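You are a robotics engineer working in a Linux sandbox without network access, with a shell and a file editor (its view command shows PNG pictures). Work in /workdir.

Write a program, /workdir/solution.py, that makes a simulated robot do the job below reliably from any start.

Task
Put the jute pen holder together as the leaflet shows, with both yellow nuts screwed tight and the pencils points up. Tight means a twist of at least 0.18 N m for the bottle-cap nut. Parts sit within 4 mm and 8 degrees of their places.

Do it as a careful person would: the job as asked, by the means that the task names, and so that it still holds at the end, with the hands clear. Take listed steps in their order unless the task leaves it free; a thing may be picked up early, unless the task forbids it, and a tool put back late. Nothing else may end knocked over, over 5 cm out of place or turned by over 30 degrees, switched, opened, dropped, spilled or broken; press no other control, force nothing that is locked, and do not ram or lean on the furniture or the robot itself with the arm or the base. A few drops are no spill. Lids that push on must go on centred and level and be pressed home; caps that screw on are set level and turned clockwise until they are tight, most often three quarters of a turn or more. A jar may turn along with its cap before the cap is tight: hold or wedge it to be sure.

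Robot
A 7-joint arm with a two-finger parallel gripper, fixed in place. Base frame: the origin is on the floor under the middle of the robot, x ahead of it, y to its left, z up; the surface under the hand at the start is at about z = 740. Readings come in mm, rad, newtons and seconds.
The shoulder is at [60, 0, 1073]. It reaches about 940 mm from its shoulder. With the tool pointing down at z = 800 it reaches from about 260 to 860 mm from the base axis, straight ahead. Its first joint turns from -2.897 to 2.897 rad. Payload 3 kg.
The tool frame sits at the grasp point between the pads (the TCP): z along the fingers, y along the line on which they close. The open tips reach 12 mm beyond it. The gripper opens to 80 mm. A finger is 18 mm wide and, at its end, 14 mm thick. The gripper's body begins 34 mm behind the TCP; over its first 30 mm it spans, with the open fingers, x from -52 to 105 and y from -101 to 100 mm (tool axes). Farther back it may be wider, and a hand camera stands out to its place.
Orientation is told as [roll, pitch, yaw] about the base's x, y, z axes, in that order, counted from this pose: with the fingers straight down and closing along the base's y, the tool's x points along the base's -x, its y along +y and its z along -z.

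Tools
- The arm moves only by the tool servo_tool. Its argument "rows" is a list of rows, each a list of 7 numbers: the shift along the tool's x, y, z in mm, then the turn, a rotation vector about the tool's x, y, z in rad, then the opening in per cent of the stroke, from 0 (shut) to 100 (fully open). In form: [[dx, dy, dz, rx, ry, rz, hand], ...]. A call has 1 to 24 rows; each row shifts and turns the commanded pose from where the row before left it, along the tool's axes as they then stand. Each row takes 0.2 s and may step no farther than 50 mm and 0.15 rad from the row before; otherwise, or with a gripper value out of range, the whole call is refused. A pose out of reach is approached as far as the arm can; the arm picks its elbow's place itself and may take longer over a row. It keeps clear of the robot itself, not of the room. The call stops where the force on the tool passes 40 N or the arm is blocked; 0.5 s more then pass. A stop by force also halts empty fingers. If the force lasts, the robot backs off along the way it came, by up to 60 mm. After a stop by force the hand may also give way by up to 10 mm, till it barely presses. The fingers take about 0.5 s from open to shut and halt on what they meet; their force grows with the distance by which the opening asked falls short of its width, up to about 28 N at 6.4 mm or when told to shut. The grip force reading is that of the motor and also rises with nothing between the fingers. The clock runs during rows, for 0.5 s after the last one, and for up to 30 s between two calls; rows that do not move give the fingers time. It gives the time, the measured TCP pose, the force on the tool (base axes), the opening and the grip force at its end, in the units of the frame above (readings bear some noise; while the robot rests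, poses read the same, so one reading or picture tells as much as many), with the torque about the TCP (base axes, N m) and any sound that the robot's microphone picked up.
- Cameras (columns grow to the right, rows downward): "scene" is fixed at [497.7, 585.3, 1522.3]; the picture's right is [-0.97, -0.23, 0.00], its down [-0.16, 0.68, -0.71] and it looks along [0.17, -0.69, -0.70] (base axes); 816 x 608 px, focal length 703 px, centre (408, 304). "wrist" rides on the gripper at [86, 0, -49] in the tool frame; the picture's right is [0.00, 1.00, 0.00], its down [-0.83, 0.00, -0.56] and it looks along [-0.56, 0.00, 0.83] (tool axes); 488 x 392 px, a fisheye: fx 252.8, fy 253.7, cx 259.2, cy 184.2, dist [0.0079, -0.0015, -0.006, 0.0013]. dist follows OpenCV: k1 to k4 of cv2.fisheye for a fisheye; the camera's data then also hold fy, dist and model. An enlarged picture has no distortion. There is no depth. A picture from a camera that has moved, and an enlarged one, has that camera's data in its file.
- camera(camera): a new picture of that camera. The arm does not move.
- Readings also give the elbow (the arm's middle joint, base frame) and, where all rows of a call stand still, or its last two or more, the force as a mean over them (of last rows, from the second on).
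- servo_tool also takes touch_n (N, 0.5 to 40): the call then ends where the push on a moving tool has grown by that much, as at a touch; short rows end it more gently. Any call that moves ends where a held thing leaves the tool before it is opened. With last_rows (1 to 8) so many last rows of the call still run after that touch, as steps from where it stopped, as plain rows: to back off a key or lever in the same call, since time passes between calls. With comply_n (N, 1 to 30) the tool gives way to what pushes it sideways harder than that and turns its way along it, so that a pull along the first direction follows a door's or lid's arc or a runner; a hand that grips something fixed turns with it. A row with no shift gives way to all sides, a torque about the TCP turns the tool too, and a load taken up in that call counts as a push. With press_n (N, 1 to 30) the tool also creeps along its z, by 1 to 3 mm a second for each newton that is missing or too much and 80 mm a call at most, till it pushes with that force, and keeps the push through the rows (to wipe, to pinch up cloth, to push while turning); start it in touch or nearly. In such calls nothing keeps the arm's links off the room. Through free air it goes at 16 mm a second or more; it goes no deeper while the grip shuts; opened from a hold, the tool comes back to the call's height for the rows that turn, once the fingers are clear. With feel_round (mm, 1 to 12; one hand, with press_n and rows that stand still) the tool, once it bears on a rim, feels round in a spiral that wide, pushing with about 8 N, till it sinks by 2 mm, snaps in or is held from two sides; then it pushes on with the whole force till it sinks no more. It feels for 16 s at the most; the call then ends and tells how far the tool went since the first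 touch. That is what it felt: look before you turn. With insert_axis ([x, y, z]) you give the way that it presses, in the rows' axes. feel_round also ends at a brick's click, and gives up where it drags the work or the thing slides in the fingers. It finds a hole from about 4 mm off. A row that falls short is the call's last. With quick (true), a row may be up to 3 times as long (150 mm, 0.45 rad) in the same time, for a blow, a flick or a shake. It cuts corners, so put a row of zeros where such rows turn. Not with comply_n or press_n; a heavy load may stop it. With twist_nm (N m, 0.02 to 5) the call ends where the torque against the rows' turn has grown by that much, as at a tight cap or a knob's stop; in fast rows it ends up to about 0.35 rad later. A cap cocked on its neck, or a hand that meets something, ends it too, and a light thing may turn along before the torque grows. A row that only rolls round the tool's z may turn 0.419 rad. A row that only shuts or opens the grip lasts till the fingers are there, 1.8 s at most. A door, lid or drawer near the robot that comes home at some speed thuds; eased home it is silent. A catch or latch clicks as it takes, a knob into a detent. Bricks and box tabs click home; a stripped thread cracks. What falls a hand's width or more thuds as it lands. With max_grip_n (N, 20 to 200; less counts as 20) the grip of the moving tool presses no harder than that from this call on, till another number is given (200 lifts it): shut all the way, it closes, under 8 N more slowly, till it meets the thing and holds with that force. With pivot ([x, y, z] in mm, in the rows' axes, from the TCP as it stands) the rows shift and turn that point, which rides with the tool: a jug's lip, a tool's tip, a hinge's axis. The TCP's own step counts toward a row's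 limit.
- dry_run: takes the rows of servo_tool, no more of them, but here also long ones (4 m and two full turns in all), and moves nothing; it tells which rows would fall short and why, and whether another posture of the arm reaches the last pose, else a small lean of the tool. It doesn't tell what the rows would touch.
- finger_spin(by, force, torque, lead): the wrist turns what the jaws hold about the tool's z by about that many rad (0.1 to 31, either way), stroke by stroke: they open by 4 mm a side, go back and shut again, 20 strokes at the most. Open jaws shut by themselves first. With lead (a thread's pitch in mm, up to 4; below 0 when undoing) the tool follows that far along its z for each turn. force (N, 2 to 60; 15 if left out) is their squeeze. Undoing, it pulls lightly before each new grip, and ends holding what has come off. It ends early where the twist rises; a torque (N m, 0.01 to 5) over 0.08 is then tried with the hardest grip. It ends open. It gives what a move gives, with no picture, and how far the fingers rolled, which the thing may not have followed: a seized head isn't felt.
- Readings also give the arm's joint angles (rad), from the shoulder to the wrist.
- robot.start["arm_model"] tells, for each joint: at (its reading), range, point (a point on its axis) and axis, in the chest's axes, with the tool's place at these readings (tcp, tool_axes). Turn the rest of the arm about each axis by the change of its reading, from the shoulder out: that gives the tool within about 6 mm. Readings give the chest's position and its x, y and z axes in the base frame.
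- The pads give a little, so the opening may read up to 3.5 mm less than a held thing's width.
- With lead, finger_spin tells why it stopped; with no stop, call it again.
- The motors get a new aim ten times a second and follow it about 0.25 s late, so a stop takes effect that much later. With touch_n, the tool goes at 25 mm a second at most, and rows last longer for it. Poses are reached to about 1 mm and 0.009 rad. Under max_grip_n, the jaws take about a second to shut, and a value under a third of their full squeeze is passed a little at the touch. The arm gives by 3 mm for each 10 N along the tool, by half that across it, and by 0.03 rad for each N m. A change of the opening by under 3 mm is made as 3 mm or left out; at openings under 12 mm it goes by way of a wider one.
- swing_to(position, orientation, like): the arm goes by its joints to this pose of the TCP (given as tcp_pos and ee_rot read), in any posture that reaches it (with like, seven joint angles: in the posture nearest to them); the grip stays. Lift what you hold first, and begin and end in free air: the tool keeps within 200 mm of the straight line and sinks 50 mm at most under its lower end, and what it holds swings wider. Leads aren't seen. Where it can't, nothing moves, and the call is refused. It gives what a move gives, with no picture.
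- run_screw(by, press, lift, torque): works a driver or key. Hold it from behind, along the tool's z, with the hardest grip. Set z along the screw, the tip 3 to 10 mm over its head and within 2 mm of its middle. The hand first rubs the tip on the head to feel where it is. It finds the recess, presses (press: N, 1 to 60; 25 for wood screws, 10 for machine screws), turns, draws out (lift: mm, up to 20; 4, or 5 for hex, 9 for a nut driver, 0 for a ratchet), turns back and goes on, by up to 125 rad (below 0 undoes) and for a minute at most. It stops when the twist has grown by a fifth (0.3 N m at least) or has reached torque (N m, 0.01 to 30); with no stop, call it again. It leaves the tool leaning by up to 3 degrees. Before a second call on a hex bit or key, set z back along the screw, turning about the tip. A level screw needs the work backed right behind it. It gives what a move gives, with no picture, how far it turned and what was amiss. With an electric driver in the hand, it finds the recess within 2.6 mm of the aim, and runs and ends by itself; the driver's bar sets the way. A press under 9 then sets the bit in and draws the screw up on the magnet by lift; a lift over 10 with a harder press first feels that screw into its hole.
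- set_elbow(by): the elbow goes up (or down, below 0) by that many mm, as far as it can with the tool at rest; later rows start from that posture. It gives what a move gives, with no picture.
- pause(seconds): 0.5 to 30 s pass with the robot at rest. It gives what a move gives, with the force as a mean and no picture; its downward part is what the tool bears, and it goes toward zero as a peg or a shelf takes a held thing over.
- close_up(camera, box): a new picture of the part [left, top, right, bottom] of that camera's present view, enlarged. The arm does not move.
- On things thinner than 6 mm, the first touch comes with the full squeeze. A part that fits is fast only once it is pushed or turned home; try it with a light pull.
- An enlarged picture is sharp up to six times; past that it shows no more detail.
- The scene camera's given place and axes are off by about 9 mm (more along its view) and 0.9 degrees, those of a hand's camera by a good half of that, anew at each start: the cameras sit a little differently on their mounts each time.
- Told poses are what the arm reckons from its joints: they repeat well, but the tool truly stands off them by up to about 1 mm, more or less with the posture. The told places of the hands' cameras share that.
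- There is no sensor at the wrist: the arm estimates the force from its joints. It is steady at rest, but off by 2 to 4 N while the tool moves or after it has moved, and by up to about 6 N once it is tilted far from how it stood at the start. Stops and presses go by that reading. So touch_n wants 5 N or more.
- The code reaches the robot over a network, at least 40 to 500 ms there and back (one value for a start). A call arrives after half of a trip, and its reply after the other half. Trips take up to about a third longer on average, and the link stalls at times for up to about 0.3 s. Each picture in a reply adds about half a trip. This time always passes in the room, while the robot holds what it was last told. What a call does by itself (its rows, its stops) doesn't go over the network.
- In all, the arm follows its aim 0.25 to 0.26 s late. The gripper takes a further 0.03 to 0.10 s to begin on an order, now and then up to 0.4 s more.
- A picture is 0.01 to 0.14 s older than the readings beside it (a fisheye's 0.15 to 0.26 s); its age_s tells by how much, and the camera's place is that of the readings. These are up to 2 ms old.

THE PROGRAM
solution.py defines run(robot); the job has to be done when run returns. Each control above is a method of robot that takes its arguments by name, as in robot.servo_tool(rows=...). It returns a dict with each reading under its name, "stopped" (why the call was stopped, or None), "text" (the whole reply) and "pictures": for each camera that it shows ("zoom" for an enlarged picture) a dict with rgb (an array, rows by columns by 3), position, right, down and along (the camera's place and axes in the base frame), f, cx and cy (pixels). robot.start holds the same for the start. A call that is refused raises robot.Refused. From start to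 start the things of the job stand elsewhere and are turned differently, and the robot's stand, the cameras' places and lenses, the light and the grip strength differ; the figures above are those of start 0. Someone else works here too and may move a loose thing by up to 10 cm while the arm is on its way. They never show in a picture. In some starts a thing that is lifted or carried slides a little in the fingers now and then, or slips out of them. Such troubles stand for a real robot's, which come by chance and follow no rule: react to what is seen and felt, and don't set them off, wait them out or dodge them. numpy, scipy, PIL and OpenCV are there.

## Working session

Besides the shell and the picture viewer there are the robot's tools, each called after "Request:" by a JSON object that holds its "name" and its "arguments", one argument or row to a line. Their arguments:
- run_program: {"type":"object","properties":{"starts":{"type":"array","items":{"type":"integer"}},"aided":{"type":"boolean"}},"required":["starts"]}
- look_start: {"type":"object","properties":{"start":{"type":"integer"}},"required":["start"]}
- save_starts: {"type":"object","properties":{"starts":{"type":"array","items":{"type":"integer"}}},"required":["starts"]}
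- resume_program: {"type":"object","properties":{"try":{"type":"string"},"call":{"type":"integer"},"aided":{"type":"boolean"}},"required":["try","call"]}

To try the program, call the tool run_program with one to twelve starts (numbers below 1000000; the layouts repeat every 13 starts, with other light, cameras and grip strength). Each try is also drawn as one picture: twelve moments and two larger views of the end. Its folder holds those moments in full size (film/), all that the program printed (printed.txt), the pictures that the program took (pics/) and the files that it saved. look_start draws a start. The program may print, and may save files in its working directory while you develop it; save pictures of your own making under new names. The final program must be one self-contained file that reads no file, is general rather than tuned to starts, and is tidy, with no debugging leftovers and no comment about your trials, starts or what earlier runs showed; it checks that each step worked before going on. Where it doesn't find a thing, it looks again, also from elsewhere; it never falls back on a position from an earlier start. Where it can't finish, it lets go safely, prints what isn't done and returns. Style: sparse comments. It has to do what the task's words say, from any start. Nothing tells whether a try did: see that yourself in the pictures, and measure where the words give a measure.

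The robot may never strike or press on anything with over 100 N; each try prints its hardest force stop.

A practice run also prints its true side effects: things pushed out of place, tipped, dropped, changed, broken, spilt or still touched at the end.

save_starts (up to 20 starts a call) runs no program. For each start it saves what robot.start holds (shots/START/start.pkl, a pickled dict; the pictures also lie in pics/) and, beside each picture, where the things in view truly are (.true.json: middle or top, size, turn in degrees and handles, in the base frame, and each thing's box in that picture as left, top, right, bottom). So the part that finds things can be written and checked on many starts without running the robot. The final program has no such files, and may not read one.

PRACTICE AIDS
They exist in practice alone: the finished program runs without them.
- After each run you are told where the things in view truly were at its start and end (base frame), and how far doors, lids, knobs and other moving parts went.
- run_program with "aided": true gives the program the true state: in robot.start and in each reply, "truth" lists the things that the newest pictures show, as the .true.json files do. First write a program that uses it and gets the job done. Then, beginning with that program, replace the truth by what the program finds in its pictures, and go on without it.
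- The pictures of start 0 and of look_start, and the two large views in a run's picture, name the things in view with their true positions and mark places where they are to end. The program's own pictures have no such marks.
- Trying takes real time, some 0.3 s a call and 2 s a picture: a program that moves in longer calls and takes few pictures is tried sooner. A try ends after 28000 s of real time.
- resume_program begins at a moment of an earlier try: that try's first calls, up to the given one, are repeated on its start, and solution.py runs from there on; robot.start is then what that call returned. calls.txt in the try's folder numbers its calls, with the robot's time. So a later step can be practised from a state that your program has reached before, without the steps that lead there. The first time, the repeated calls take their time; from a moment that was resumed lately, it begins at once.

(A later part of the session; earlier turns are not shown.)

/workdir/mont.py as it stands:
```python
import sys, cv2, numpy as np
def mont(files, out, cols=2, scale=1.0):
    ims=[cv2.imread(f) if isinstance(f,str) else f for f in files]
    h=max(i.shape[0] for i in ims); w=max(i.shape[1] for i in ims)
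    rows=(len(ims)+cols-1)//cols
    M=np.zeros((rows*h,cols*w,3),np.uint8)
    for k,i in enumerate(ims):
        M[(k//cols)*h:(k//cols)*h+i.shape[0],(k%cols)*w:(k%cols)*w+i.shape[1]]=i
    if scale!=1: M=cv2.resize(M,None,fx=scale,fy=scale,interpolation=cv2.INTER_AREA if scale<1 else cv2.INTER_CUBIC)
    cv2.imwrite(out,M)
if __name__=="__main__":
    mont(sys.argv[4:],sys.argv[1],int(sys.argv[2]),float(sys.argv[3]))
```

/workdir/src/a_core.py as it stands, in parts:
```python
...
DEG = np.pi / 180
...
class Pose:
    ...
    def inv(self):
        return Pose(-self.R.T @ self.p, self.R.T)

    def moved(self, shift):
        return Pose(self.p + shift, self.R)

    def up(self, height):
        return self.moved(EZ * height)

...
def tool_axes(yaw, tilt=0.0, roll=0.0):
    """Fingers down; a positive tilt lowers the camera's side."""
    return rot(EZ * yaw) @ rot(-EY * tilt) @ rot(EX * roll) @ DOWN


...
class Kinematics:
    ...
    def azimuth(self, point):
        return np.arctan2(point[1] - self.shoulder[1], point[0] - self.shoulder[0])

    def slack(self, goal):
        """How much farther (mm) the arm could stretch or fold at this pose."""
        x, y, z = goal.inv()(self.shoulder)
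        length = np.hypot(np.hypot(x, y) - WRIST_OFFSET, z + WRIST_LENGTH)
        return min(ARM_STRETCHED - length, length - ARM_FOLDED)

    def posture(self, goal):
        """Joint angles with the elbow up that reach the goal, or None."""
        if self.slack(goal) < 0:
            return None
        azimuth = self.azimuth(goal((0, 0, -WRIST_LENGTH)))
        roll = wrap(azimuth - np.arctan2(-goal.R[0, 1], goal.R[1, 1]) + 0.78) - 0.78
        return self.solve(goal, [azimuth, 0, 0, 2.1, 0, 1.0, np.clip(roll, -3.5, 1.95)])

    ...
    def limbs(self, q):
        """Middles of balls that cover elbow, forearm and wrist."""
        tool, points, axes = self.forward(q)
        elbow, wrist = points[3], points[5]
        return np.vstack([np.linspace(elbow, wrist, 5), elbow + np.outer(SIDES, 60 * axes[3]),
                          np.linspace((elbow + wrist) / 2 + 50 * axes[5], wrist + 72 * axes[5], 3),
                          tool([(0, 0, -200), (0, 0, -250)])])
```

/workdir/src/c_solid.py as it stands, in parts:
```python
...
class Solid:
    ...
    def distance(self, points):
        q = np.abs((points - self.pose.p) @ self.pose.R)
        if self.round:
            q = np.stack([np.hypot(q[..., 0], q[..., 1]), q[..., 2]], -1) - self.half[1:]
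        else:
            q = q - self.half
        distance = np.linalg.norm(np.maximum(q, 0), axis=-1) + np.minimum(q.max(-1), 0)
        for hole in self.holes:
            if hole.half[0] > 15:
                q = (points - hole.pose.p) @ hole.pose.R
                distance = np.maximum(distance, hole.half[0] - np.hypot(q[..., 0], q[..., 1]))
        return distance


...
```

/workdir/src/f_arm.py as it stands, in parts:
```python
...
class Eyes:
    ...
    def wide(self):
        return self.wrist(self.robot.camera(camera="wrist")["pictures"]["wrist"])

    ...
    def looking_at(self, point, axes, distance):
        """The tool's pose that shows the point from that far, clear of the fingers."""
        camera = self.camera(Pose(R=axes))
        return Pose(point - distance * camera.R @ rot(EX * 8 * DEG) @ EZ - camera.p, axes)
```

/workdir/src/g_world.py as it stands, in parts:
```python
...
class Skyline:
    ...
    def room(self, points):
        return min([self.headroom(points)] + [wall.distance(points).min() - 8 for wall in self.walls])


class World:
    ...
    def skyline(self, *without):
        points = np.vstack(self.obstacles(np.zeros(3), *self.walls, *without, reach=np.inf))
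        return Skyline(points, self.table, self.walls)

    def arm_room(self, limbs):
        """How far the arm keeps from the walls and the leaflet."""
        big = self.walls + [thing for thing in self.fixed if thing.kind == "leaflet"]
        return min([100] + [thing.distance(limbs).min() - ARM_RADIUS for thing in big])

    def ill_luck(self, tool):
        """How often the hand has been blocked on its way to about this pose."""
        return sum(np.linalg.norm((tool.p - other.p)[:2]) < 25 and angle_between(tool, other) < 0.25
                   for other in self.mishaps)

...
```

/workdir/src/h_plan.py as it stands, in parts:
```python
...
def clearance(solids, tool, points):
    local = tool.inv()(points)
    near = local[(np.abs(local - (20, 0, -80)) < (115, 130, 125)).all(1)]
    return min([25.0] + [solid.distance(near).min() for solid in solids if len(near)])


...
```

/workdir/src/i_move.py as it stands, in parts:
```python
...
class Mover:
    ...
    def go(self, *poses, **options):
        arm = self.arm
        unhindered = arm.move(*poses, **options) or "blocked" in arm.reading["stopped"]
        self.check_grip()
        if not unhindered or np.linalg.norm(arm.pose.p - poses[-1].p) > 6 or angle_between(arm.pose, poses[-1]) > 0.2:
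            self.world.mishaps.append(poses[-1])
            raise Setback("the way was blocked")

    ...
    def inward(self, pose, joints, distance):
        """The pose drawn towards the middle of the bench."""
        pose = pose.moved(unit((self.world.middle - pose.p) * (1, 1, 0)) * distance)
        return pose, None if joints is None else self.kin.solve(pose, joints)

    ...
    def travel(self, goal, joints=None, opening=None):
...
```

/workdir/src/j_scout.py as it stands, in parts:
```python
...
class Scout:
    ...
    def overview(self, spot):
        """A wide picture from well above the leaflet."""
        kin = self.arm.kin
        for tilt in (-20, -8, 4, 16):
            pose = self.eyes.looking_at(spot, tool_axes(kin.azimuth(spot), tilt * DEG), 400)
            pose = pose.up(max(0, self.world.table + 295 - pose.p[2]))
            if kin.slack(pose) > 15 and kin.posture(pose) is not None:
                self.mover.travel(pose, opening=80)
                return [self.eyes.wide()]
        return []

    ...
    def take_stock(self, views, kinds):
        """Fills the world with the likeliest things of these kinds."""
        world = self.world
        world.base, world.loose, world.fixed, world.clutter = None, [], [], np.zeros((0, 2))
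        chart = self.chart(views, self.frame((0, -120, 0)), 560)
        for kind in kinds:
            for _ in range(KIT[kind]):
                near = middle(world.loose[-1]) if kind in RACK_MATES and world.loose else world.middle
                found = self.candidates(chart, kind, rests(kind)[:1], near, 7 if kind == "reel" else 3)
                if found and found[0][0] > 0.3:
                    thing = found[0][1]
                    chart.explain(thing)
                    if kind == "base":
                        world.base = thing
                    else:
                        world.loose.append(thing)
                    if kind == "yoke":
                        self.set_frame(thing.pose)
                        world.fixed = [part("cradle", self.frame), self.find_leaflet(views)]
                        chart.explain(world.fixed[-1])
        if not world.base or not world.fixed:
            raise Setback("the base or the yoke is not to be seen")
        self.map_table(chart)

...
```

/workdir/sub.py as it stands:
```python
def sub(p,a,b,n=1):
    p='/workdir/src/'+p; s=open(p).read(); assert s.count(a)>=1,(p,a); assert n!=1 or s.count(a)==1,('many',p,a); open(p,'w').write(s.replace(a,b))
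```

```bash
cd /workdir && cat src/z_dev.py replay.py an.py sub.py t_dry.py mock.py im2.py
```

```text
# ================================================================ DEV HOOKS
import pickle as _pk, base64 as _b64, traceback as _tb, time as _time, zlib as _zl, os as _os
np.set_printoptions(precision=2, suppress=True, linewidth=200)
_LOG = []; _S = dict(calls=0, clock=0.0, job=None, n=0)
def _log(*a):
    _LOG.append(f"[{_S['calls']:4d} {_S['clock']:6.1f}] " + " ".join(str(x) for x in a))
    with open("log.txt", "a") as f: f.write(_LOG[-1] + "\n")
class _Robot:
    def __init__(s, r): s._r = r; s.start = r.start; s.Refused = r.Refused
    def __getattr__(s, name):
        if name.startswith("__"): raise AttributeError(name)
        def call(**k):
            _S["calls"] += 1
            try: rep = getattr(s._r, name)(**k)
            except s._r.Refused as e:
                _log("REFUSED", name, str(e)[:200]); raise
            _S["clock"] = rep.get("clock", _S["clock"]); _S["last"] = rep
            if rep.get("stopped") and "as was asked" not in rep["stopped"]: _log("  stopped:", rep["stopped"][:150], "F", rep.get("force"), "T", rep.get("torque"))
            for line in rep.get("text", "").split("\n"):
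                if "sound" in line.lower() or "heard" in line.lower(): _log("  SOUND", line[:150])
            return rep
        return call
def _draw(view, thing, others, tag):
    im = np.ascontiguousarray(np.clip(view.rgb, 0, 255).astype(np.uint8)[..., ::-1]) if not hasattr(view, "_im") else view._im
    o = Outline(view, view.camera, thing, [view.hand, *others], 1.5)
    if len(o.uv):
        o.scan(1.0, 14); o.match(np.zeros(len(o.uv)), 0.4)
        for uv, w, of, s in zip(o.uv, o.weight, o.offset, o.scale):
            ok = w > 0.12 and abs(of / s) < np.hypot(.4, .8 / s)
            cv2.circle(im, (int(round(uv[0] * 16)), int(round(uv[1] * 16))), 18, (255, 80, 0) if ok else (255, 0, 255), -1, cv2.LINE_AA, 4)
    view._im = im; view._k = getattr(view, "_k", 0) + 1
    cv2.putText(im, tag, (4, 14 * view._k), 0, .45, (0, 0, 0), 3); cv2.putText(im, tag, (4, 14 * view._k), 0, .45, (255, 255, 255), 1)
    cv2.imwrite(f"f{view._call:04d}.jpg", im)
_match = match
def match(thing, views, frame, sigma, others, *a, **k):
    t = _time.process_time(); seen, share = _match(thing, views, frame, sigma, others, *a, **k)
    if views[0].dist is None:
        d = frame.inv() * seen.pose * thing.pose.inv() * frame
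        _log(f"    fit {thing.kind:14s} sh {share:.2f} d", d.p, "deg", np.degrees(rotvec(d.R)).round(1), f"{_time.process_time() - t:.1f}s")
        for t in _S.get("last", {}).get("truth") or []:
            c = seen.pose(np.array(_MID[thing.kind])) if thing.kind in _MID else None
            if c is not None and np.linalg.norm(c - t["centre"]) < 14 and thing.kind.split()[-1] in t["name"]: _log("        truth err", c - t["centre"], "tilt", t["tilt"], "mine", round(np.degrees(seen.pose.lean), 1))
        if len(views) == 1: _draw(views[0], seen, others, f"{views[0]._call} {thing.kind} {share:.2f}")
        else: _S["views"] = views
        _FITS.append((views[0]._call, thing.kind, (thing.pose.p, thing.pose.R), (frame.p, frame.R), sigma, [(o.kind, o.pose.p, o.pose.R) for o in others], a, k))
    return seen, share
_MID = {k: (0, 0, h / 2) for k, h in {"base": 66, "tall can": 117, "short can": 70, "reel": 34, "yoke": 5, "nut": 15, "red bangle": 12, "green bangle": 12, "orange divider": 56, "blue divider": 56, "red pencil": 135, "yellow pencil": 135, "blue pencil": 135}.items()}
_FITS = []; _VIEWS = {}
_wrist = Eyes.wrist
def _w(self, picture):
    v = _wrist(self, picture); v._call = _S["calls"]
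    _VIEWS[v._call] = dict(jpg=cv2.imencode(".jpg", np.asarray(picture["rgb"])[..., :3], [cv2.IMWRITE_JPEG_QUALITY, 97, cv2.IMWRITE_JPEG_SAMPLING_FACTOR, cv2.IMWRITE_JPEG_SAMPLING_FACTOR_444])[1].tobytes(), pic={k: x for k, x in picture.items() if k != "rgb"}, tool=(v.tool.p, v.tool.R), width=v.width, corr=self.correction.copy(), gains=self.gains.copy())
    return v
Eyes.wrist = _w
def _hook(cls, name, after=None, before=None):
    f = getattr(cls, name)
    def g(self, *a, **k):
        if before: before(self, *a, **k)
        r = f(self, *a, **k)
        if after: after(self, r, *a, **k)
        return r
    setattr(cls, name, g)
def _hd(job, p): return round(np.degrees(wrap(np.arctan2(-p.R[0, 1], p.R[1, 1]) - job.world.base.pose.yaw)))
def _save(job, tag):
    rob = job.arm.robot; rd = job.arm.reading
    job.arm.robot = job.eyes.robot = None; job.arm.reading = {k: v for k, v in rd.items() if k not in ("pictures", "truth")}
    st = dict(arm={k: v for k, v in job.arm.__dict__.items()}, eyes={k: v for k, v in job.eyes.__dict__.items() if k not in ("arm", "lens")},
              world=job.world.__dict__, held=(job.mover.held, 0), scout={k: v for k, v in job.scout.__dict__.items() if k not in ("arm", "eyes", "mover", "world")}, left=len(job.left), own={k: v for k, v in job.__dict__.items() if k not in ("arm", "eyes", "world", "mover", "scout", "left")},
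              lens={k: v for k, v in job.eyes.lens.__dict__.items() if k != "rgb"})
    _pk.dump(_plain(st), open(f"state{_S['calls']:04d}.pkl", "wb"))
    job.arm.robot = job.eyes.robot = rob; job.arm.reading = rd
    _log("STATE", tag)
def _plain(o):
    if isinstance(o, Thing): return ("@T", o.kind, _plain(o.pose), None if o.kind in SHAPES else _plain(o.solids))
    if isinstance(o, Step): return None
    if isinstance(o, (Pose, Solid, Kinematics, Grasp)): return ("@O", type(o).__name__, _plain({k: v for k, v in o.__dict__.items() if k != "cloud"}))
    if isinstance(o, dict): return {k: _plain(v) for k, v in o.items()}
    if isinstance(o, (list, tuple)): return type(o)(_plain(v) for v in o)
    return o
def _rich(o):
    if isinstance(o, tuple) and o and isinstance(o[0], str) and o[0] == "@T": return Thing(o[1], SHAPES[o[1]] if o[3] is None else _rich(o[3]), _rich(o[2]))
    if isinstance(o, tuple) and o and isinstance(o[0], str) and o[0] == "@O":
        x = object.__new__(globals()[o[1]]); x.__dict__.update(_rich(o[2])); return x
    if isinstance(o, dict): return {k: _rich(v) for k, v in o.items()}
    if isinstance(o, (list, tuple)): return type(o)(_rich(v) for v in o)
    return o
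def _restore(robot, blob):
    st = _rich(_pk.loads(blob)); job = object.__new__(Job)
    job.arm = object.__new__(Arm); job.arm.__dict__.update(st["arm"]); job.arm.robot = robot
    job.eyes = object.__new__(Eyes); job.eyes.__dict__.update(st["eyes"]); job.eyes.robot = robot; job.eyes.arm = job.arm
    job.eyes.lens = object.__new__(View); job.eyes.lens.__dict__.update(st["lens"]); job.eyes.lens.rgb = np.zeros((392, 488, 3))
    job.world = World(740); job.world.__dict__.update(st["world"])
    job.mover = Mover(job.arm, job.eyes, job.world); job.mover.held, _ = st["held"]
    job.scout = Scout(job.arm, job.eyes, job.mover, job.world); job.scout.__dict__.update(st["scout"])
    job.left = leaflet()[18 - st["left"]:]; job.__dict__.update(st["own"])
    return job
def _stock(self, r, *a, **k):
    F = self.frame.inv()
    _log("stock table", round(self.world.table, 2), "clutter", len(self.world.clutter), "wall", self.world.walls[0].solids[0].pose.p[0], "corr", self.eyes.correction * [1, 1, 1, 1e3, 1e3, 1e3])
    _log("   ", "; ".join(f"{t.kind} {middle(t)[:2].round(1)}" for t in [self.world.base] + self.world.loose))
_hook(Scout, "take_stock", _stock)
_hook(Job, "do", before=lambda self, step: (_log("=== STEP", step, step.seat.p), self.surveyed and _save(self, step.kind)))
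_hook(Scout, "survey", lambda self, r: (setattr(_S["job"], "surveyed", True), _save(_S["job"], "surveyed")))
def _chosen(self, r, things, step):
    th, g, p, direct = r
    _log(f"  plan{'' if direct else ' STOPOVER'} c{g.cost:.1f}+{p.cost:.1f} w{g.width} at", g.pose((0, 0, 3)).round(), f"tilt {np.degrees(np.arcsin(-g.pose.R[2, 0])):.0f} pick hd {_hd(self, p.pose)} roll {np.degrees(p.pose.R[2, 1]):.0f} op {p.opening} rm {p.room:.1f} slack {self.arm.kin.slack(p.pose):.0f}")
_hook(Job, "choose", _chosen)
_hook(Job, "place", before=lambda self, step, p: _log(f"  put seat {step.seat.p} c{p.cost:.1f} hd {_hd(self, p.pose)} op {p.opening} rm {p.room:.1f} lift {p.lift}"))
_hook(Job, "stroke", lambda self, r, *a: _log(f"  twist {'T' if r else '-' if a[-1] else '.'}"))
_hook(Job, "hover", before=lambda self, th, p, _: p.stroke and _log(f"  strokes c{p.cost:.1f} hd {_hd(self, p.pose)} tilt {np.degrees(np.arcsin(-p.pose.R[2, 0])):.0f} op {p.opening} rm {p.room:.1f} stroke {np.degrees(p.stroke):.0f}"))
_hook(Job, "take", lambda self, r, *a: _log("  taken width", self.arm.width))
_hook(Job, "blockers", lambda self, r, *a: _log("  blockers", [t.kind for t in r]))
_hook(Job, "sideways", lambda self, r, *a: r.any() and _log("  sideways", r))
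_hook(Job, "sight", lambda self, r, step, gate, **k: _log(f"  sight {gate} foot {self.foot():.1f} offset", r))
_hook(Job, "pass_gate", lambda self, r, *a: _log(f"  passed foot {self.foot():.1f}"))
_hook(Job, "lower", lambda self, r, *a: _log(f"  lowered foot {self.foot():.1f}", "F", self.arm.reading["force"]))
_hook(Job, "trace", lambda self, r, *a: _log("  traced", r))
_hook(Job, "tighten", lambda self, r, step: _log("  tight after", round(np.degrees(step.turned))))
_hook(Scout, "search", before=lambda self, *a: _log("  SEARCH", *a))
_hook(Scout, "candidates", lambda self, r, chart, kind, *a: _S["job"].surveyed and _log("    candidates", kind, [(round(float(m), 2), middle(t).round().astype(int).tolist()) for m, t in r[:5]], "TRUTH", [(t["centre"], t["yaw"], t["tilt"]) for t in _S["last"].get("truth") or [] if all(w in t["name"] for w in kind.split())]))
def _truth(kind): return [(t["centre"], t["yaw"], t["tilt"]) for t in _S["last"].get("truth") or [] if all(w in t["name"] for w in kind.split())]
def _confirmed(self, r, guesses):
    th = self.world.loose[-1] if r else guesses[0]
    _log("  CONFIRM", r, th.kind, middle(th).round(1), "tilt", round(np.degrees(np.arccos(np.clip(th.pose.R[2, 2], -1, 1)))), "TRUTH", _truth(th.kind))
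    for v in _S.pop("views", []): _draw(v, th, self.world.around(middle(th), th), f"{v._call} {th.kind} {r}")
_hook(Scout, "confirm", _confirmed)
_plan = Job.plan
def _timed(self, thing, *steps, rough=False):
    t = _time.process_time(); r = _plan(self, thing, *steps, rough=rough)
    if rough or _time.process_time() - t > 8: _log(f"  planning rough={rough} {bool(r)} {_time.process_time() - t:.1f}s")
    return r
Job.plan = _timed
def _moved(self, r, *poses, **k):
    e = self.pose.p - poses[-1].p
    if "touch_n" in k or "twist_nm" in k or np.linalg.norm(e) > 2.2: _log("      move", "ok" if r else "STOP", "err", e, "mrad", (rotvec(self.pose.R @ poses[-1].R.T) * 1e3).round(), "F", self.reading["force"], "touch" if "touch_n" in k else f"T {self.reading['torque']}" if "twist_nm" in k else "")
_hook(Arm, "move", _moved)
def _gripped(self, r, *a, **k):
    job = _S["job"]
    _log("      grip", a, "->", self.width, self.reading["grasp_force"], "F", self.reading["force"], *(("T", self.reading["torque"], "off", self.pose.p - self.aim.p) if job.left and job.left[0].screw else ()))
_hook(Arm, "grip", _gripped)
_hook(Arm, "swing", lambda self, r, pose, q: r and np.abs(q - self.joints).max() > 0.08 and _log("      SWING posture off", (self.joints - q).round(2)))
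_si = Setback.__init__
def _sb(self, *a):
    _si(self, *a); _log("!!! SETBACK", *a)
    if "way" in a[0] or "reach" in a[0] or "met" in a[0]: _log("      at", _S["job"].arm.pose.p, "q", _S["job"].arm.joints)
    n = len(_S["job"].left); _S[n] = _S.get(n, 0) + 1
    if _S[n] > _LIM[0] or _S["clock"] > _LIM[1]: raise KeyboardInterrupt("dev abort")
_hook(Job, "recover", before=lambda self: isinstance(_sys.exc_info()[1], Setback) or _log("!!! SETBACK (error)", _tb.format_exc()[-900:]))
import sys as _sys
Setback.__init__ = _sb
_RESUME = None; _LIM = [6, 2000]
def _experiment(job): job.assemble(); job.stand_back()
def run(robot):
    robot = _Robot(robot)
    try:
        if _RESUME:
            _S["calls"] = _RESUME[0]; job = _restore(robot, _zl.decompress(_b64.b64decode(_RESUME[1])))
        else: job = Job(robot)
        _S["job"] = job; _experiment(job)
    except BaseException:
        _log(_tb.format_exc()[-1200:]); print(_tb.format_exc()[-400:])
    _pk.dump((_VIEWS, _FITS), open("fits.pkl", "wb"))
    print("calls", _S["calls"], "clock", _S["clock"], "left", len(job.left), "setbacks", len([l for l in _LOG if "SETBACK" in l]))
exec(open('/workdir/dev.py').read())
import time,re
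_z=open('/workdir/src/z_dev.py').read()
exec(_z[_z.index('def _rich'):_z.index('def _stock')]); import pickle as _pk
def rundir(tag): return sorted(glob.glob('/workdir/runs/'+(tag[:-1] if tag[-1]=='/' else tag+'*')))[-1]
def load_run(tag):
    V,F=pickle.load(open(rundir(tag)+'/fits.pkl','rb')); return V,F
def view_of(d,corr=None,gains=None):
    pic=dict(d['pic']); pic['rgb']=cv2.imdecode(np.frombuffer(d['jpg'],np.uint8),1)
    v=View(pic); v.rgb*=d['gains'] if gains is None else gains; v.tool=Pose(*d['tool']); v.width=d['width']; v.hand=Thing('hand',PALM+fingers(v.width),v.tool)
    v.camera=v.told.nudged(d['corr'] if corr is None else corr)
    if v.dist is not None: v.clear=v.uncovered([v.hand])
    return v
def job_of(tag,call=None):
    fs=sorted(glob.glob(rundir(tag)+'/state*.pkl'))
    f=fs[0] if call is None else [f for f in fs if int(f[-8:-4])<=call][-1]
    return _restore(None,open(f,'rb').read())
def wides(tag):
    V,F=load_run(tag); job=job_of(tag)
    return job,[view_of(V[k],job.eyes.correction,job.eyes.gains) for k in sorted(V) if 0<k<40 and V[k]['pic'].get('model')=='fisheye']
import sys,re
import numpy as np
num=lambda s:np.array([float(x) for x in re.findall(r'-?\d+\.?\d*',s)])
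for r in sys.argv[1:]:
    print('#####',r); out=''; last=None; best={}
    def flush():
        global out,best
        for (c,k),(sh,e) in best.items(): out+=f' {k[:1] if k!=kind else ""}{int(sh*100)}'+(f'(e{e:.1f})' if e>1.6 else '')
        best={}
    for l in open(f'runs/{r}/log.txt'):
        if not l.startswith('['): continue
        c=int(l[1:5]); b=l[14:].strip()
        if b.startswith('fit '):
            k=b[4:].split(' sh ')[0].strip(); sh=float(b.split(' sh ')[1][:4])
            if best and c!=list(best)[0][0]: flush()
            last=(c,k) if sh>best.get((c,k),(-1,))[0]+(0.1 if (c,k) in best else 0) else None
            if last: best[last]=(sh,0)
            continue
        if b.startswith('truth err'):
            if last: e=np.linalg.norm(num(b.split('tilt')[0])); best[last]=(best[last][0],min(e,best[last][1] or 99))
            continue
        flush()
        if '=== STEP' in b: print(out); kind=b.split(' the ')[1].split(' [')[0]; out=f'{c:4d} {"TIGHTEN" if "tighten" in b else kind:14s}'
        elif b.startswith('plan'): out+=' '+re.sub(r' w\d+ at.*tilt (\S+) pick.*rm (\S+) slack',r' t\1 rm\2 sl',b[5:])+':'
        elif b.startswith('put'): out+=' |put '+re.sub(r'.*\] (c\S+) .* rm (\S+) lift ',r'\1 rm\2 l',b)+':'
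        elif b.startswith('move STOP') and 'touch' in b: out+=f' STOP{num(b)[2]:.0f}'
        elif b.startswith('passed'): out+=' >'
        elif b.startswith('lowered'): out+=' low'+b.split()[2]
        elif b.startswith('traced'): out+=' '+b.split()[1]
        elif b.startswith('STATE surveyed'): out=out[:19]
        elif b.startswith('twist'): out+=' '+b[6:]
        elif any(k in b for k in ('SETBACK','SEARCH','SOUND','stopped:','tight after','sideways','blockers','CONFIRM','planning','FORCED')): out+=' <'+b[:130 if 'CONFIRM' in b else 70]+'>'
    flush(); print(out)
def sub(p,a,b,n=1):
    p='/workdir/src/'+p; s=open(p).read(); assert s.count(a)>=1,(p,a); assert n!=1 or s.count(a)==1,('many',p,a); open(p,'w').write(s.replace(a,b))
exec(open('/workdir/mock.py').read())
import sys
for tag in sys.argv[1:]:
    job=job_of(tag+'/'); mk=Mock(job); w=job.world; arm=job.arm; mv=job.mover
    out=[]; T=time.process_time()
    _r=Mover.route
    for step in job.left:
        if step.screw: 
            nut=w.fitted[-1]; nut.pose=w.base.pose*step.seat; continue
        try:
            n0=mk.n
            things=[t for t in w.loose if t.kind==step.kind]
            t=time.process_time(); th,g,st,direct=job.choose(things,step); tp=time.process_time()-t
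            tips = st.pose([(x, y * st.opening / 2, 12) for x in (-9, 9) for y in SIDES])[:, 2].min()
            rise = way_out(st.pose) * (th.points()[:, 2].max() + 32 - tips)
            t=time.process_time(); mv.travel(st.pose.moved(rise), st.joints, st.opening); t1=time.process_time()-t
            mk.obj=g.width; job.chances=3; job.take(th,g,st.pose)
            job.grasp.pose=mv.held.pose.inv()
            put=plan_put(job.targets(job.in_hand(),[step]),job.grasp)
            t=time.process_time(); mv.travel(job.tool_at(step,put,step.gates[0][0]+42),put.joints); t2=time.process_time()-t
            mv.go(put.pose); mv.held=None; mk.obj=None; arm.grip(put.opening)
            w.fitted.append(part(step.kind,w.base.pose*step.seat)); job.withdraw(max(45,w.fitted[-1].points()[:,2].max()+35-arm.pose.p[2]))
            out.append(f'{step.kind[:9]}{"" if direct else "*"} c{g.cost+st.cost:.0f} {tp:.0f}/{t1:.1f}/{t2:.1f}s n{mk.n-n0}')
        except Exception as e:
            out.append(f'{step.kind} !!! {e!r}'); mv.held=None; mk.obj=None
            w.fitted.append(part(step.kind,w.base.pose*step.seat))
    print(tag,'; '.join(out),round(time.process_time()-T))
exec(open('/workdir/replay.py').read())
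class Mock:
    class Refused(Exception): pass
    def __init__(s,job):
        s.job=job; s.pose=job.arm.pose; s.q=job.arm.joints; s.w=job.arm.width; s.obj=None; s.tz=0; s.n=0
        job.arm.robot=job.eyes.robot=s
    def rd(s):
        q=s.job.arm.kin.solve(s.pose,s.q); s.q=s.q if q is None else q; s.n+=1
        g=s.obj is not None and s.w<s.obj
        return {'tcp_pos':s.pose.p.tolist(),'ee_rot':Rotation.from_matrix(s.pose.R@DOWN).as_euler('xyz').tolist(),'joint angles':list(s.q),'grip_width':s.obj if g else s.w,'grasp_force':28*g,'stopped':None,'force':[0,0,0],'torque':[0,0,s.tz*g],'text':''}
    def servo_tool(s,rows,**k):
        assert 1<=len(rows)<=24
        for r in rows:
            assert np.linalg.norm(r[:3])<=50 and np.linalg.norm(r[3:6])<=0.15 and 0<=r[6]<=100
            s.pose=s.pose.nudged(np.array(r)); s.w=r[6]*.8
        return s.rd()
    def swing_to(s,position,orientation,like):
        s.pose=reading_pose(dict(tcp_pos=position,ee_rot=orientation)); s.q=np.array(like); return s.rd()
import sys,glob,cv2
sys.path.insert(0,'/workdir')
from mont import mont
n=int(sys.argv[1]); k=float(sys.argv[2]); fs=[]
for a in sys.argv[3:]:
    if 'start' in a: d='/workdir/runs/'+a; continue
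    al=sorted(glob.glob(d+'/f[0-9]*.jpg'))
    if a[0]=='p': fs+=glob.glob(d+f'/pics/{int(a[1:]):03d}_*.png')
    elif '-' in a:
        lo,hi=map(int,a.split('-')); fs+=[f for f in al if lo<=int(f[-8:-4])<=hi]
    else: fs.append([f for f in al if int(f[-8:-4])<=int(a)][-1])
mont([cv2.resize(cv2.imread(f),(488,488)) for f in fs],'/workdir/v/a.png',n,k)
```

```bash
cd /workdir && cp -r src src_bak6 && cat > e1.py <<'EOF'
from sub import sub
sub('i_move.py','"blocked" in arm.reading["stopped"]','"blocked" in (arm.reading["stopped"] or "")')
sub('j_scout.py','''        kin = self.arm.kin
        for tilt in (-20, -8, 4, 16):
            pose = self.eyes.looking_at(spot, tool_axes(kin.azimuth(spot), tilt * DEG), 400)
            pose = pose.up(max(0, self.world.table + 295 - pose.p[2]))
            if kin.slack(pose) > 15 and kin.posture(pose) is not None:
                self.mover.travel(pose, opening=80)
                return [self.eyes.wide()]
''','''        kin, world = self.arm.kin, self.world
        sky, outline = world.skyline(), self.mover.outline()
        for shift, tilt in itertools.product((0, 50, 100, 150), (-20, -8, 4, 16)):
            pose = self.eyes.looking_at(spot, tool_axes(kin.azimuth(spot), tilt * DEG), 400)
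            pose = self.mover.inward(pose.up(max(0, world.table + 295 - pose.p[2])), None, shift)[0]
            joints = kin.posture(pose) if kin.slack(pose) > 15 and sky.room(pose(outline)) > 10 else None
            if joints is not None and world.arm_room(kin.limbs(joints)) > 10 and not world.ill_luck(pose):
                self.mover.travel(pose, joints, 80)
                return [self.eyes.wide()]
''')
sub('j_scout.py','if found and found[0][0] > 0.3:','if found and found[0][0] > 0.5:')
sub('c_solid.py','''        q = np.abs((points - self.pose.p) @ self.pose.R)
        if self.round:
            q = np.stack([np.hypot(q[..., 0], q[..., 1]), q[..., 2]], -1) - self.half[1:]
        else:
            q = q - self.half
        distance = np.linalg.norm(np.maximum(q, 0), axis=-1) + np.minimum(q.max(-1), 0)
        for hole in self.holes:
            if hole.half[0] > 15:
                q = (points - hole.pose.p) @ hole.pose.R
                distance = np.maximum(distance, hole.half[0] - np.hypot(q[..., 0], q[..., 1]))
        return distance
''','''        x, y, z = np.abs(self.pose.coordinates(points))
        a, b, c = self.half
        gaps = np.array([np.hypot(x, y) - b, z - c] if self.round else [x - a, y - b, z - c])
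        distance = np.sqrt((np.maximum(gaps, 0) ** 2).sum(0)) + np.minimum(gaps.max(0), 0)
        for hole in self.holes:
            if hole.half[0] > 15:
                distance = np.maximum(distance, hole.half[0] - np.hypot(*hole.pose.coordinates(points)[:2]))
        return distance
''')
sub('a_core.py','''    def moved(self, shift):
''','''    def coordinates(self, points):
        """The x, y and z of points in this frame."""
        return [points @ axis - self.p @ axis for axis in self.R.T]

    def moved(self, shift):
''')
sub('h_plan.py','''    local = tool.inv()(points)
    near = local[(np.abs(local - (20, 0, -80)) < (115, 130, 125)).all(1)]
    return min([25.0] + [solid.distance(near).min() for solid in solids if len(near)])
''','''    x, y, z = tool.coordinates(points)
    close = (np.abs(x - 25) < 95) & (np.abs(y) < 120) & (np.abs(z + 80) < 105)
    near = np.column_stack([x[close], y[close], z[close]])
    return min([12.0] + [solid.distance(near).min() for solid in solids if len(near)])
''')
EOF
export OMP_NUM_THREADS=1; cat dev.py; time python t_dry.py 023_start57 023_start53; python e1.py; time python t_dry.py 023_start57 023_start53
```

```text
import pickle, sys, glob, json
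sys.path.insert(0,'/workdir')
from mont import mont
for f in sorted(glob.glob('/workdir/src/[a-x]_*.py')): exec(compile(open(f).read(),f,'exec'))
def bgr(v): return np.ascontiguousarray(np.clip(v.rgb if hasattr(v,'rgb') else v,0,255).astype(np.uint8)[...,::-1])
def start(s): return pickle.load(open(f'/workdir/shots/{s}/start.pkl','rb'))
def mount_of(st): return reading_pose(st).inv()*View(st['pictures']['wrist']).told
np.set_printoptions(precision=3,suppress=True,linewidth=170)
def draw(view,camera,thing,others=(),im=None,step=2.0):
    im=bgr(view) if im is None else im
    o=Outline(view,camera,thing,others,step)
    if len(o.uv):
        o.scan(1.0,14); o.match(np.zeros(len(o.uv)),0.4)
        for uv,w,of,s in zip(o.uv,o.weight,o.offset,o.scale):
            ok=w>0.12 and abs(of/s)<np.hypot(.4,.8/s)
            cv2.circle(im,(int(round(uv[0]*16)),int(round(uv[1]*16))),20,(255,80,0) if ok else (255,0,255),-1,cv2.LINE_AA,4)
    return im
from scipy.optimize import least_squares
def shapes(sol): return [s for solid in sol if solid.paint for s in (solid,*solid.holes)]
def dimfit(items,p0,sig,reaches=(3,1.5,1,0.7),step=1.5):
    """items: (view, f(p)->(camera,thing,others))"""
    keys=[k for k in p0 if sig.get(k,sig.get('*',0))>0]; p=dict(p0); S=np.array([sig.get(k,sig.get('*')) for k in keys]); x0=np.array([p0[k] for k in keys],float); x=x0.copy()
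    def P(x): return {**p0,**dict(zip(keys,x))}
    for reach in reaches:
        J=[];r=[];w=[]
        for v,f in items:
            c,t,oth=f(P(x)); o=Outline(v,c,t,oth,step)
            if not len(o.uv): continue
            o.scan(reach,14); o.match(np.zeros(len(o.uv)),reach*.5)
            sh=shapes(t.solids); U=np.zeros_like(o.points)
            for i,s in enumerate(sh): m=o.shape==i; U[m]=s.pose.inv()(o.points[m])/s.half
            cols=[]
            for d in np.eye(len(x))*1e-4:
                c2,t2,_=f(P(x+d)); Q=np.zeros_like(U)
                for i,s in enumerate(shapes(t2.solids)): m=o.shape==i; Q[m]=s.pose(U[m]*s.half)
                cols.append(((v.project(t2.pose(Q),c2)-o.uv)*o.normal).sum(1)/1e-4/o.scale)
            J.append(np.column_stack(cols)); r.append(o.offset/o.scale); w.append(o.weight)
        J=np.vstack(J); r=np.concatenate(r); w=np.concatenate(w); d=np.zeros(len(x))
        for n in (reach*.6,reach*.4,reach*.3,reach*.3,reach*.3):
            e=r-J@d; W=w/(1+(e/n)**2)**2/(2*n)**2
            d=np.linalg.solve((J.T*W)@J+np.diag(S**-2.),J.T@(W*r)-(x-x0)/S**2)
        x=x+d; e=r-J@d
    print('n',len(r),'med err',np.median(np.abs(e[w>.12])),'inl',np.mean((w>.12)&(np.abs(e)<.4)))
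    return P(x)
def show(p): print({k:round(float(v),4 if abs(v)<.1 else 2) for k,v in p.items()})
023_start57 short can c0 0/0.0/0.0s n16; tall can c0 0/0.0/0.0s n17; reel c0 6/0.0/0.0s n16; reel* c14 8/0.1/0.2s n19; yoke c3 2/0.0/0.0s n17; nut c0 1/0.1/0.0s n17; nut c0 1/0.1/0.0s n17; red bangl c0 5/0.1/0.0s n17; green ban c0 2/0.1/0.0s n17; green ban c0 6/0.0/0.0s n17; red bangl c3 9/0.1/0.1s n17; orange di c2 1/0.1/0.1s n17; blue divi c2 0/0.1/0.1s n17; red penci c2 14/0.0/0.1s n16; yellow pe c0 0/0.1/0.2s n16; blue penc c0 0/0.1/0.2s n16 60
023_start53 short can c0 0/0.0/0.0s n16; tall can c0 0/0.0/0.0s n17; reel c0 5/0.0/0.0s n16; reel c0 6/0.0/0.1s n17; yoke c3 2/0.0/0.0s n17; nut c0 1/0.1/0.0s n17; nut c0 1/0.0/0.0s n17; red bangl c1 6/0.1/0.0s n17; green ban c0 2/0.1/0.0s n17; green ban c0 7/0.0/0.0s n18; red bangl c0 2/0.1/0.1s n17; orange di c1 0/0.1/0.1s n17; blue divi c1 0/0.1/0.2s n17; red penci c2 14/0.0/0.2s n16; yellow pe c0 0/0.1/0.2s n16; blue penc c0 0/0.0/0.2s n16 54
023_start57 short can c0 0/0.0/0.0s n16; tall can c0 0/0.0/0.0s n17; reel c0 2/0.1/0.0s n16; reel* c14 4/0.1/0.2s n19; yoke c3 1/0.0/0.1s n17; nut c0 0/0.1/0.0s n17; nut c0 0/0.1/0.0s n17; red bangl c0 3/0.1/0.0s n17; green ban c0 1/0.1/0.1s n17; green ban c0 3/0.1/0.0s n17; red bangl c3 2/0.1/0.1s n17; orange di c2 0/0.1/0.1s n17; blue divi c2 0/0.1/0.1s n17; red penci c2 5/0.0/0.1s n16; yellow pe c0 0/0.1/0.2s n16; blue penc c0 0/0.1/0.2s n16 26
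023_start53 short can c0 0/0.0/0.0s n16; tall can c0 0/0.0/0.0s n17; reel c0 2/0.0/0.0s n16; reel c0 2/0.0/0.1s n17; yoke c3 1/0.0/0.0s n17; nut c0 0/0.1/0.0s n17; nut c0 0/0.0/0.0s n17; red bangl c1 3/0.1/0.0s n17; green ban c0 1/0.1/0.0s n17; green ban c0 3/0.0/0.0s n18; red bangl c0 1/0.1/0.1s n17; orange di c1 0/0.1/0.1s n17; blue divi c1 0/0.1/0.2s n17; red penci c2 4/0.0/0.2s n16; yellow pe c0 0/0.1/0.2s n16; blue penc c0 0/0.0/0.2s n16 21
real	1m55.846s
user	1m54.379s
sys	0m0.398s

real	0m48.366s
user	0m47.109s
sys	0m0.310s
```

```bash
cd /workdir && export OMP_NUM_THREADS=1; python an.py 023_start57 | cut -c1-420 | tail -22; python im2.py 3 0.9 023_start57 473-505
```

```text
 106 reel           c0.1+0.2 t-10 rm18.3 sl 209: 84 |put c2.1 rm8.5 l0: 71 b66 79 b93 76 > low18.2 97 True
 132 reel           STOPOVER c4.4+9.7 t-38 rm10.1 sl 3: 99 94 |put c0.0 rm17.6 l0: 98 STOP2 low0.9
 156 reel           c0.1+0.0 t-10 rm25.0 sl 231: 87 |put c2.3 rm10.5 l0: 80 b69 79 b96 74 > low18.1 96 True
 183 yoke           c2.6+0.8 t-0 rm5.5 sl 77: 82 |put c0.9 rm6.0 l0: 77 b70 75 t86 69 > 72 s92 78 > 77 b75 54 > low52.5 66 True
 220 nut            c0.1+0.0 t-10 rm25.0 sl 210: 100 |put c0.1 rm4.0 l0: 87 b92 90 b88 81 > low59.9 89 True
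 246 TIGHTEN        85 . . . . . . . - <stopped: stopped in row 9: the torque grew by the amount asked; the co> T <stopped: stopped in row 10: the torque grew by the amount asked; the c> T 82 <tight after 1400>
 297 nut            c0.1+0.0 t-10 rm25.0 sl 117: 99 |put c0.1 rm7.2 l0: 85 b76 91 b97 81 > low59.8 91 True
 323 TIGHTEN        86 . . . . . . . . - <stopped: stopped in row 2: the torque grew by the amount asked; the co> T <stopped: stopped in row 2: the torque grew by the amount asked; the co> T 90 <tight after 1320>
 380 red bangle     c0.1+0.3 t-10 rm25.0 sl 87: 90 |put c6.4 rm2.8 l34: 80 b90 76 t93 70 > low91.6 33 True
 407 green bangle   c0.1+0.0 t-10 rm25.0 sl 131: 88 |put c0.3 rm4.2 l0: 75 b75 59 s93 46 > low58.0 27 41 True
 439 green bangle   c0.1+0.1 t-10 rm14.5 sl 240: 85 |put c4.5 rm3.9 l24: 77 b87 73 t84 66 > low93.4 54 True
 465 red bangle     ing rough=False True 8.7s: c0.3+2.5 t18 rm1.2 sl 101: 71 STOP12 <!!! SETBACK the hand met something on its way down>
 473 red bangle     ing rough=False True 8.5s: c0.4+2.5 t-20 rm3.4 sl 91: 76 |put c0.3 rm5.7 l0: 67 b73 57 s92 64 > low69.3 46 True
 500 orange divider c0.6+1.3 t10 rm13.6 sl 21: 91 |put c0.3 rm3.6 l0: 76 b71 86 s92 86 > low47.7 90(e2.4) True
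 527 blue divider   c0.9+1.3 t-30 rm25.0 sl 27: 99 |put c0.5 rm4.5 l0: 88 b60 72 o85(e2.7) 65 > 68 o87(e3.0) 48 > STOP3 low50.1 26(e2.9) 50 True
 565 red pencil     ing rough=False True 13.1s: c2.0+0.4 t54 rm3.5 sl 128: 7(e11.3) <SEARCH red pencil [ 566.38 -446.78  757.96]> 85 <CONFIRM True red pencil [ 554.3 -452.   758.1] tilt 90 TRUTH [([552.0, -453.0, 758.0], 111.0, 90)]> False
 584 red pencil     ing rough=False True 11.4s: c2.0+0.6 t54 rm3.1 sl 147: 98 |put c1.6 rm19.6 l0: 66(e6.3) b75 72(e1.8) b86 65(e1.6) > low20.7 74 True
 615 yellow pencil  c0.0+0.5 t54 rm3.1 sl 79: 99
 624 yellow pencil  c1.0+0.4 t54 rm3.6 sl 101: 100 |put c0.1 rm15.8 l0: 71 b75 65 b83 STOP6 65(e1.7) b86 STOP6 63 b85 STOP6 62 b85 STOP6 81(e2.9) b85 STOP8 77(e2.5) b84 STOP8 77(e3.2) b84 STOP9 77(e3.0) b88 STOP8 76(e2.0) b86 STOP7 <!!! SETBACK the yellow pencil does not pass the base>
 684 yellow pencil  |put c0.1 rm13.5 l0: 69(e2.9) b74 77(e2.9) b83 STOP8 80(e2.6) b84 STOP8 76(e3.1) b82 STOP8 76(e3.1) b82 STOP8 77(e3.2) b84 STOP8 74(e2.5) b84 STOP8 76(e2.4) b79 STOP8 79(e2.1) b81 STOP6 78(e2.8) b83 STOP8 <!!! SETBACK the yellow pencil does not pass the base>
 735 yellow pencil  |put c0.1 rm13.4 l0: 78(e3.0) b73 82(e2.7) b83 STOP8 79(e2.8) b80 STOP8 84(e2.5) b86 STOP8 81(e2.2) b81 STOP7 84(e2.5) b82 STOP8 77(e2.9) b84 STOP7 78(e2.0) b83 STOP8 82(e2.4) b84 76(e2.7) > STOP3 low21.6 71(e4.3) True
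 784 blue pencil    c0.0+0.5 t54 rm3.0 sl 149: 94 |put c0.1 rm15.8 l0: 71 b74 74 b67 66 > STOP2 low21.1 73(e2.9) True
```

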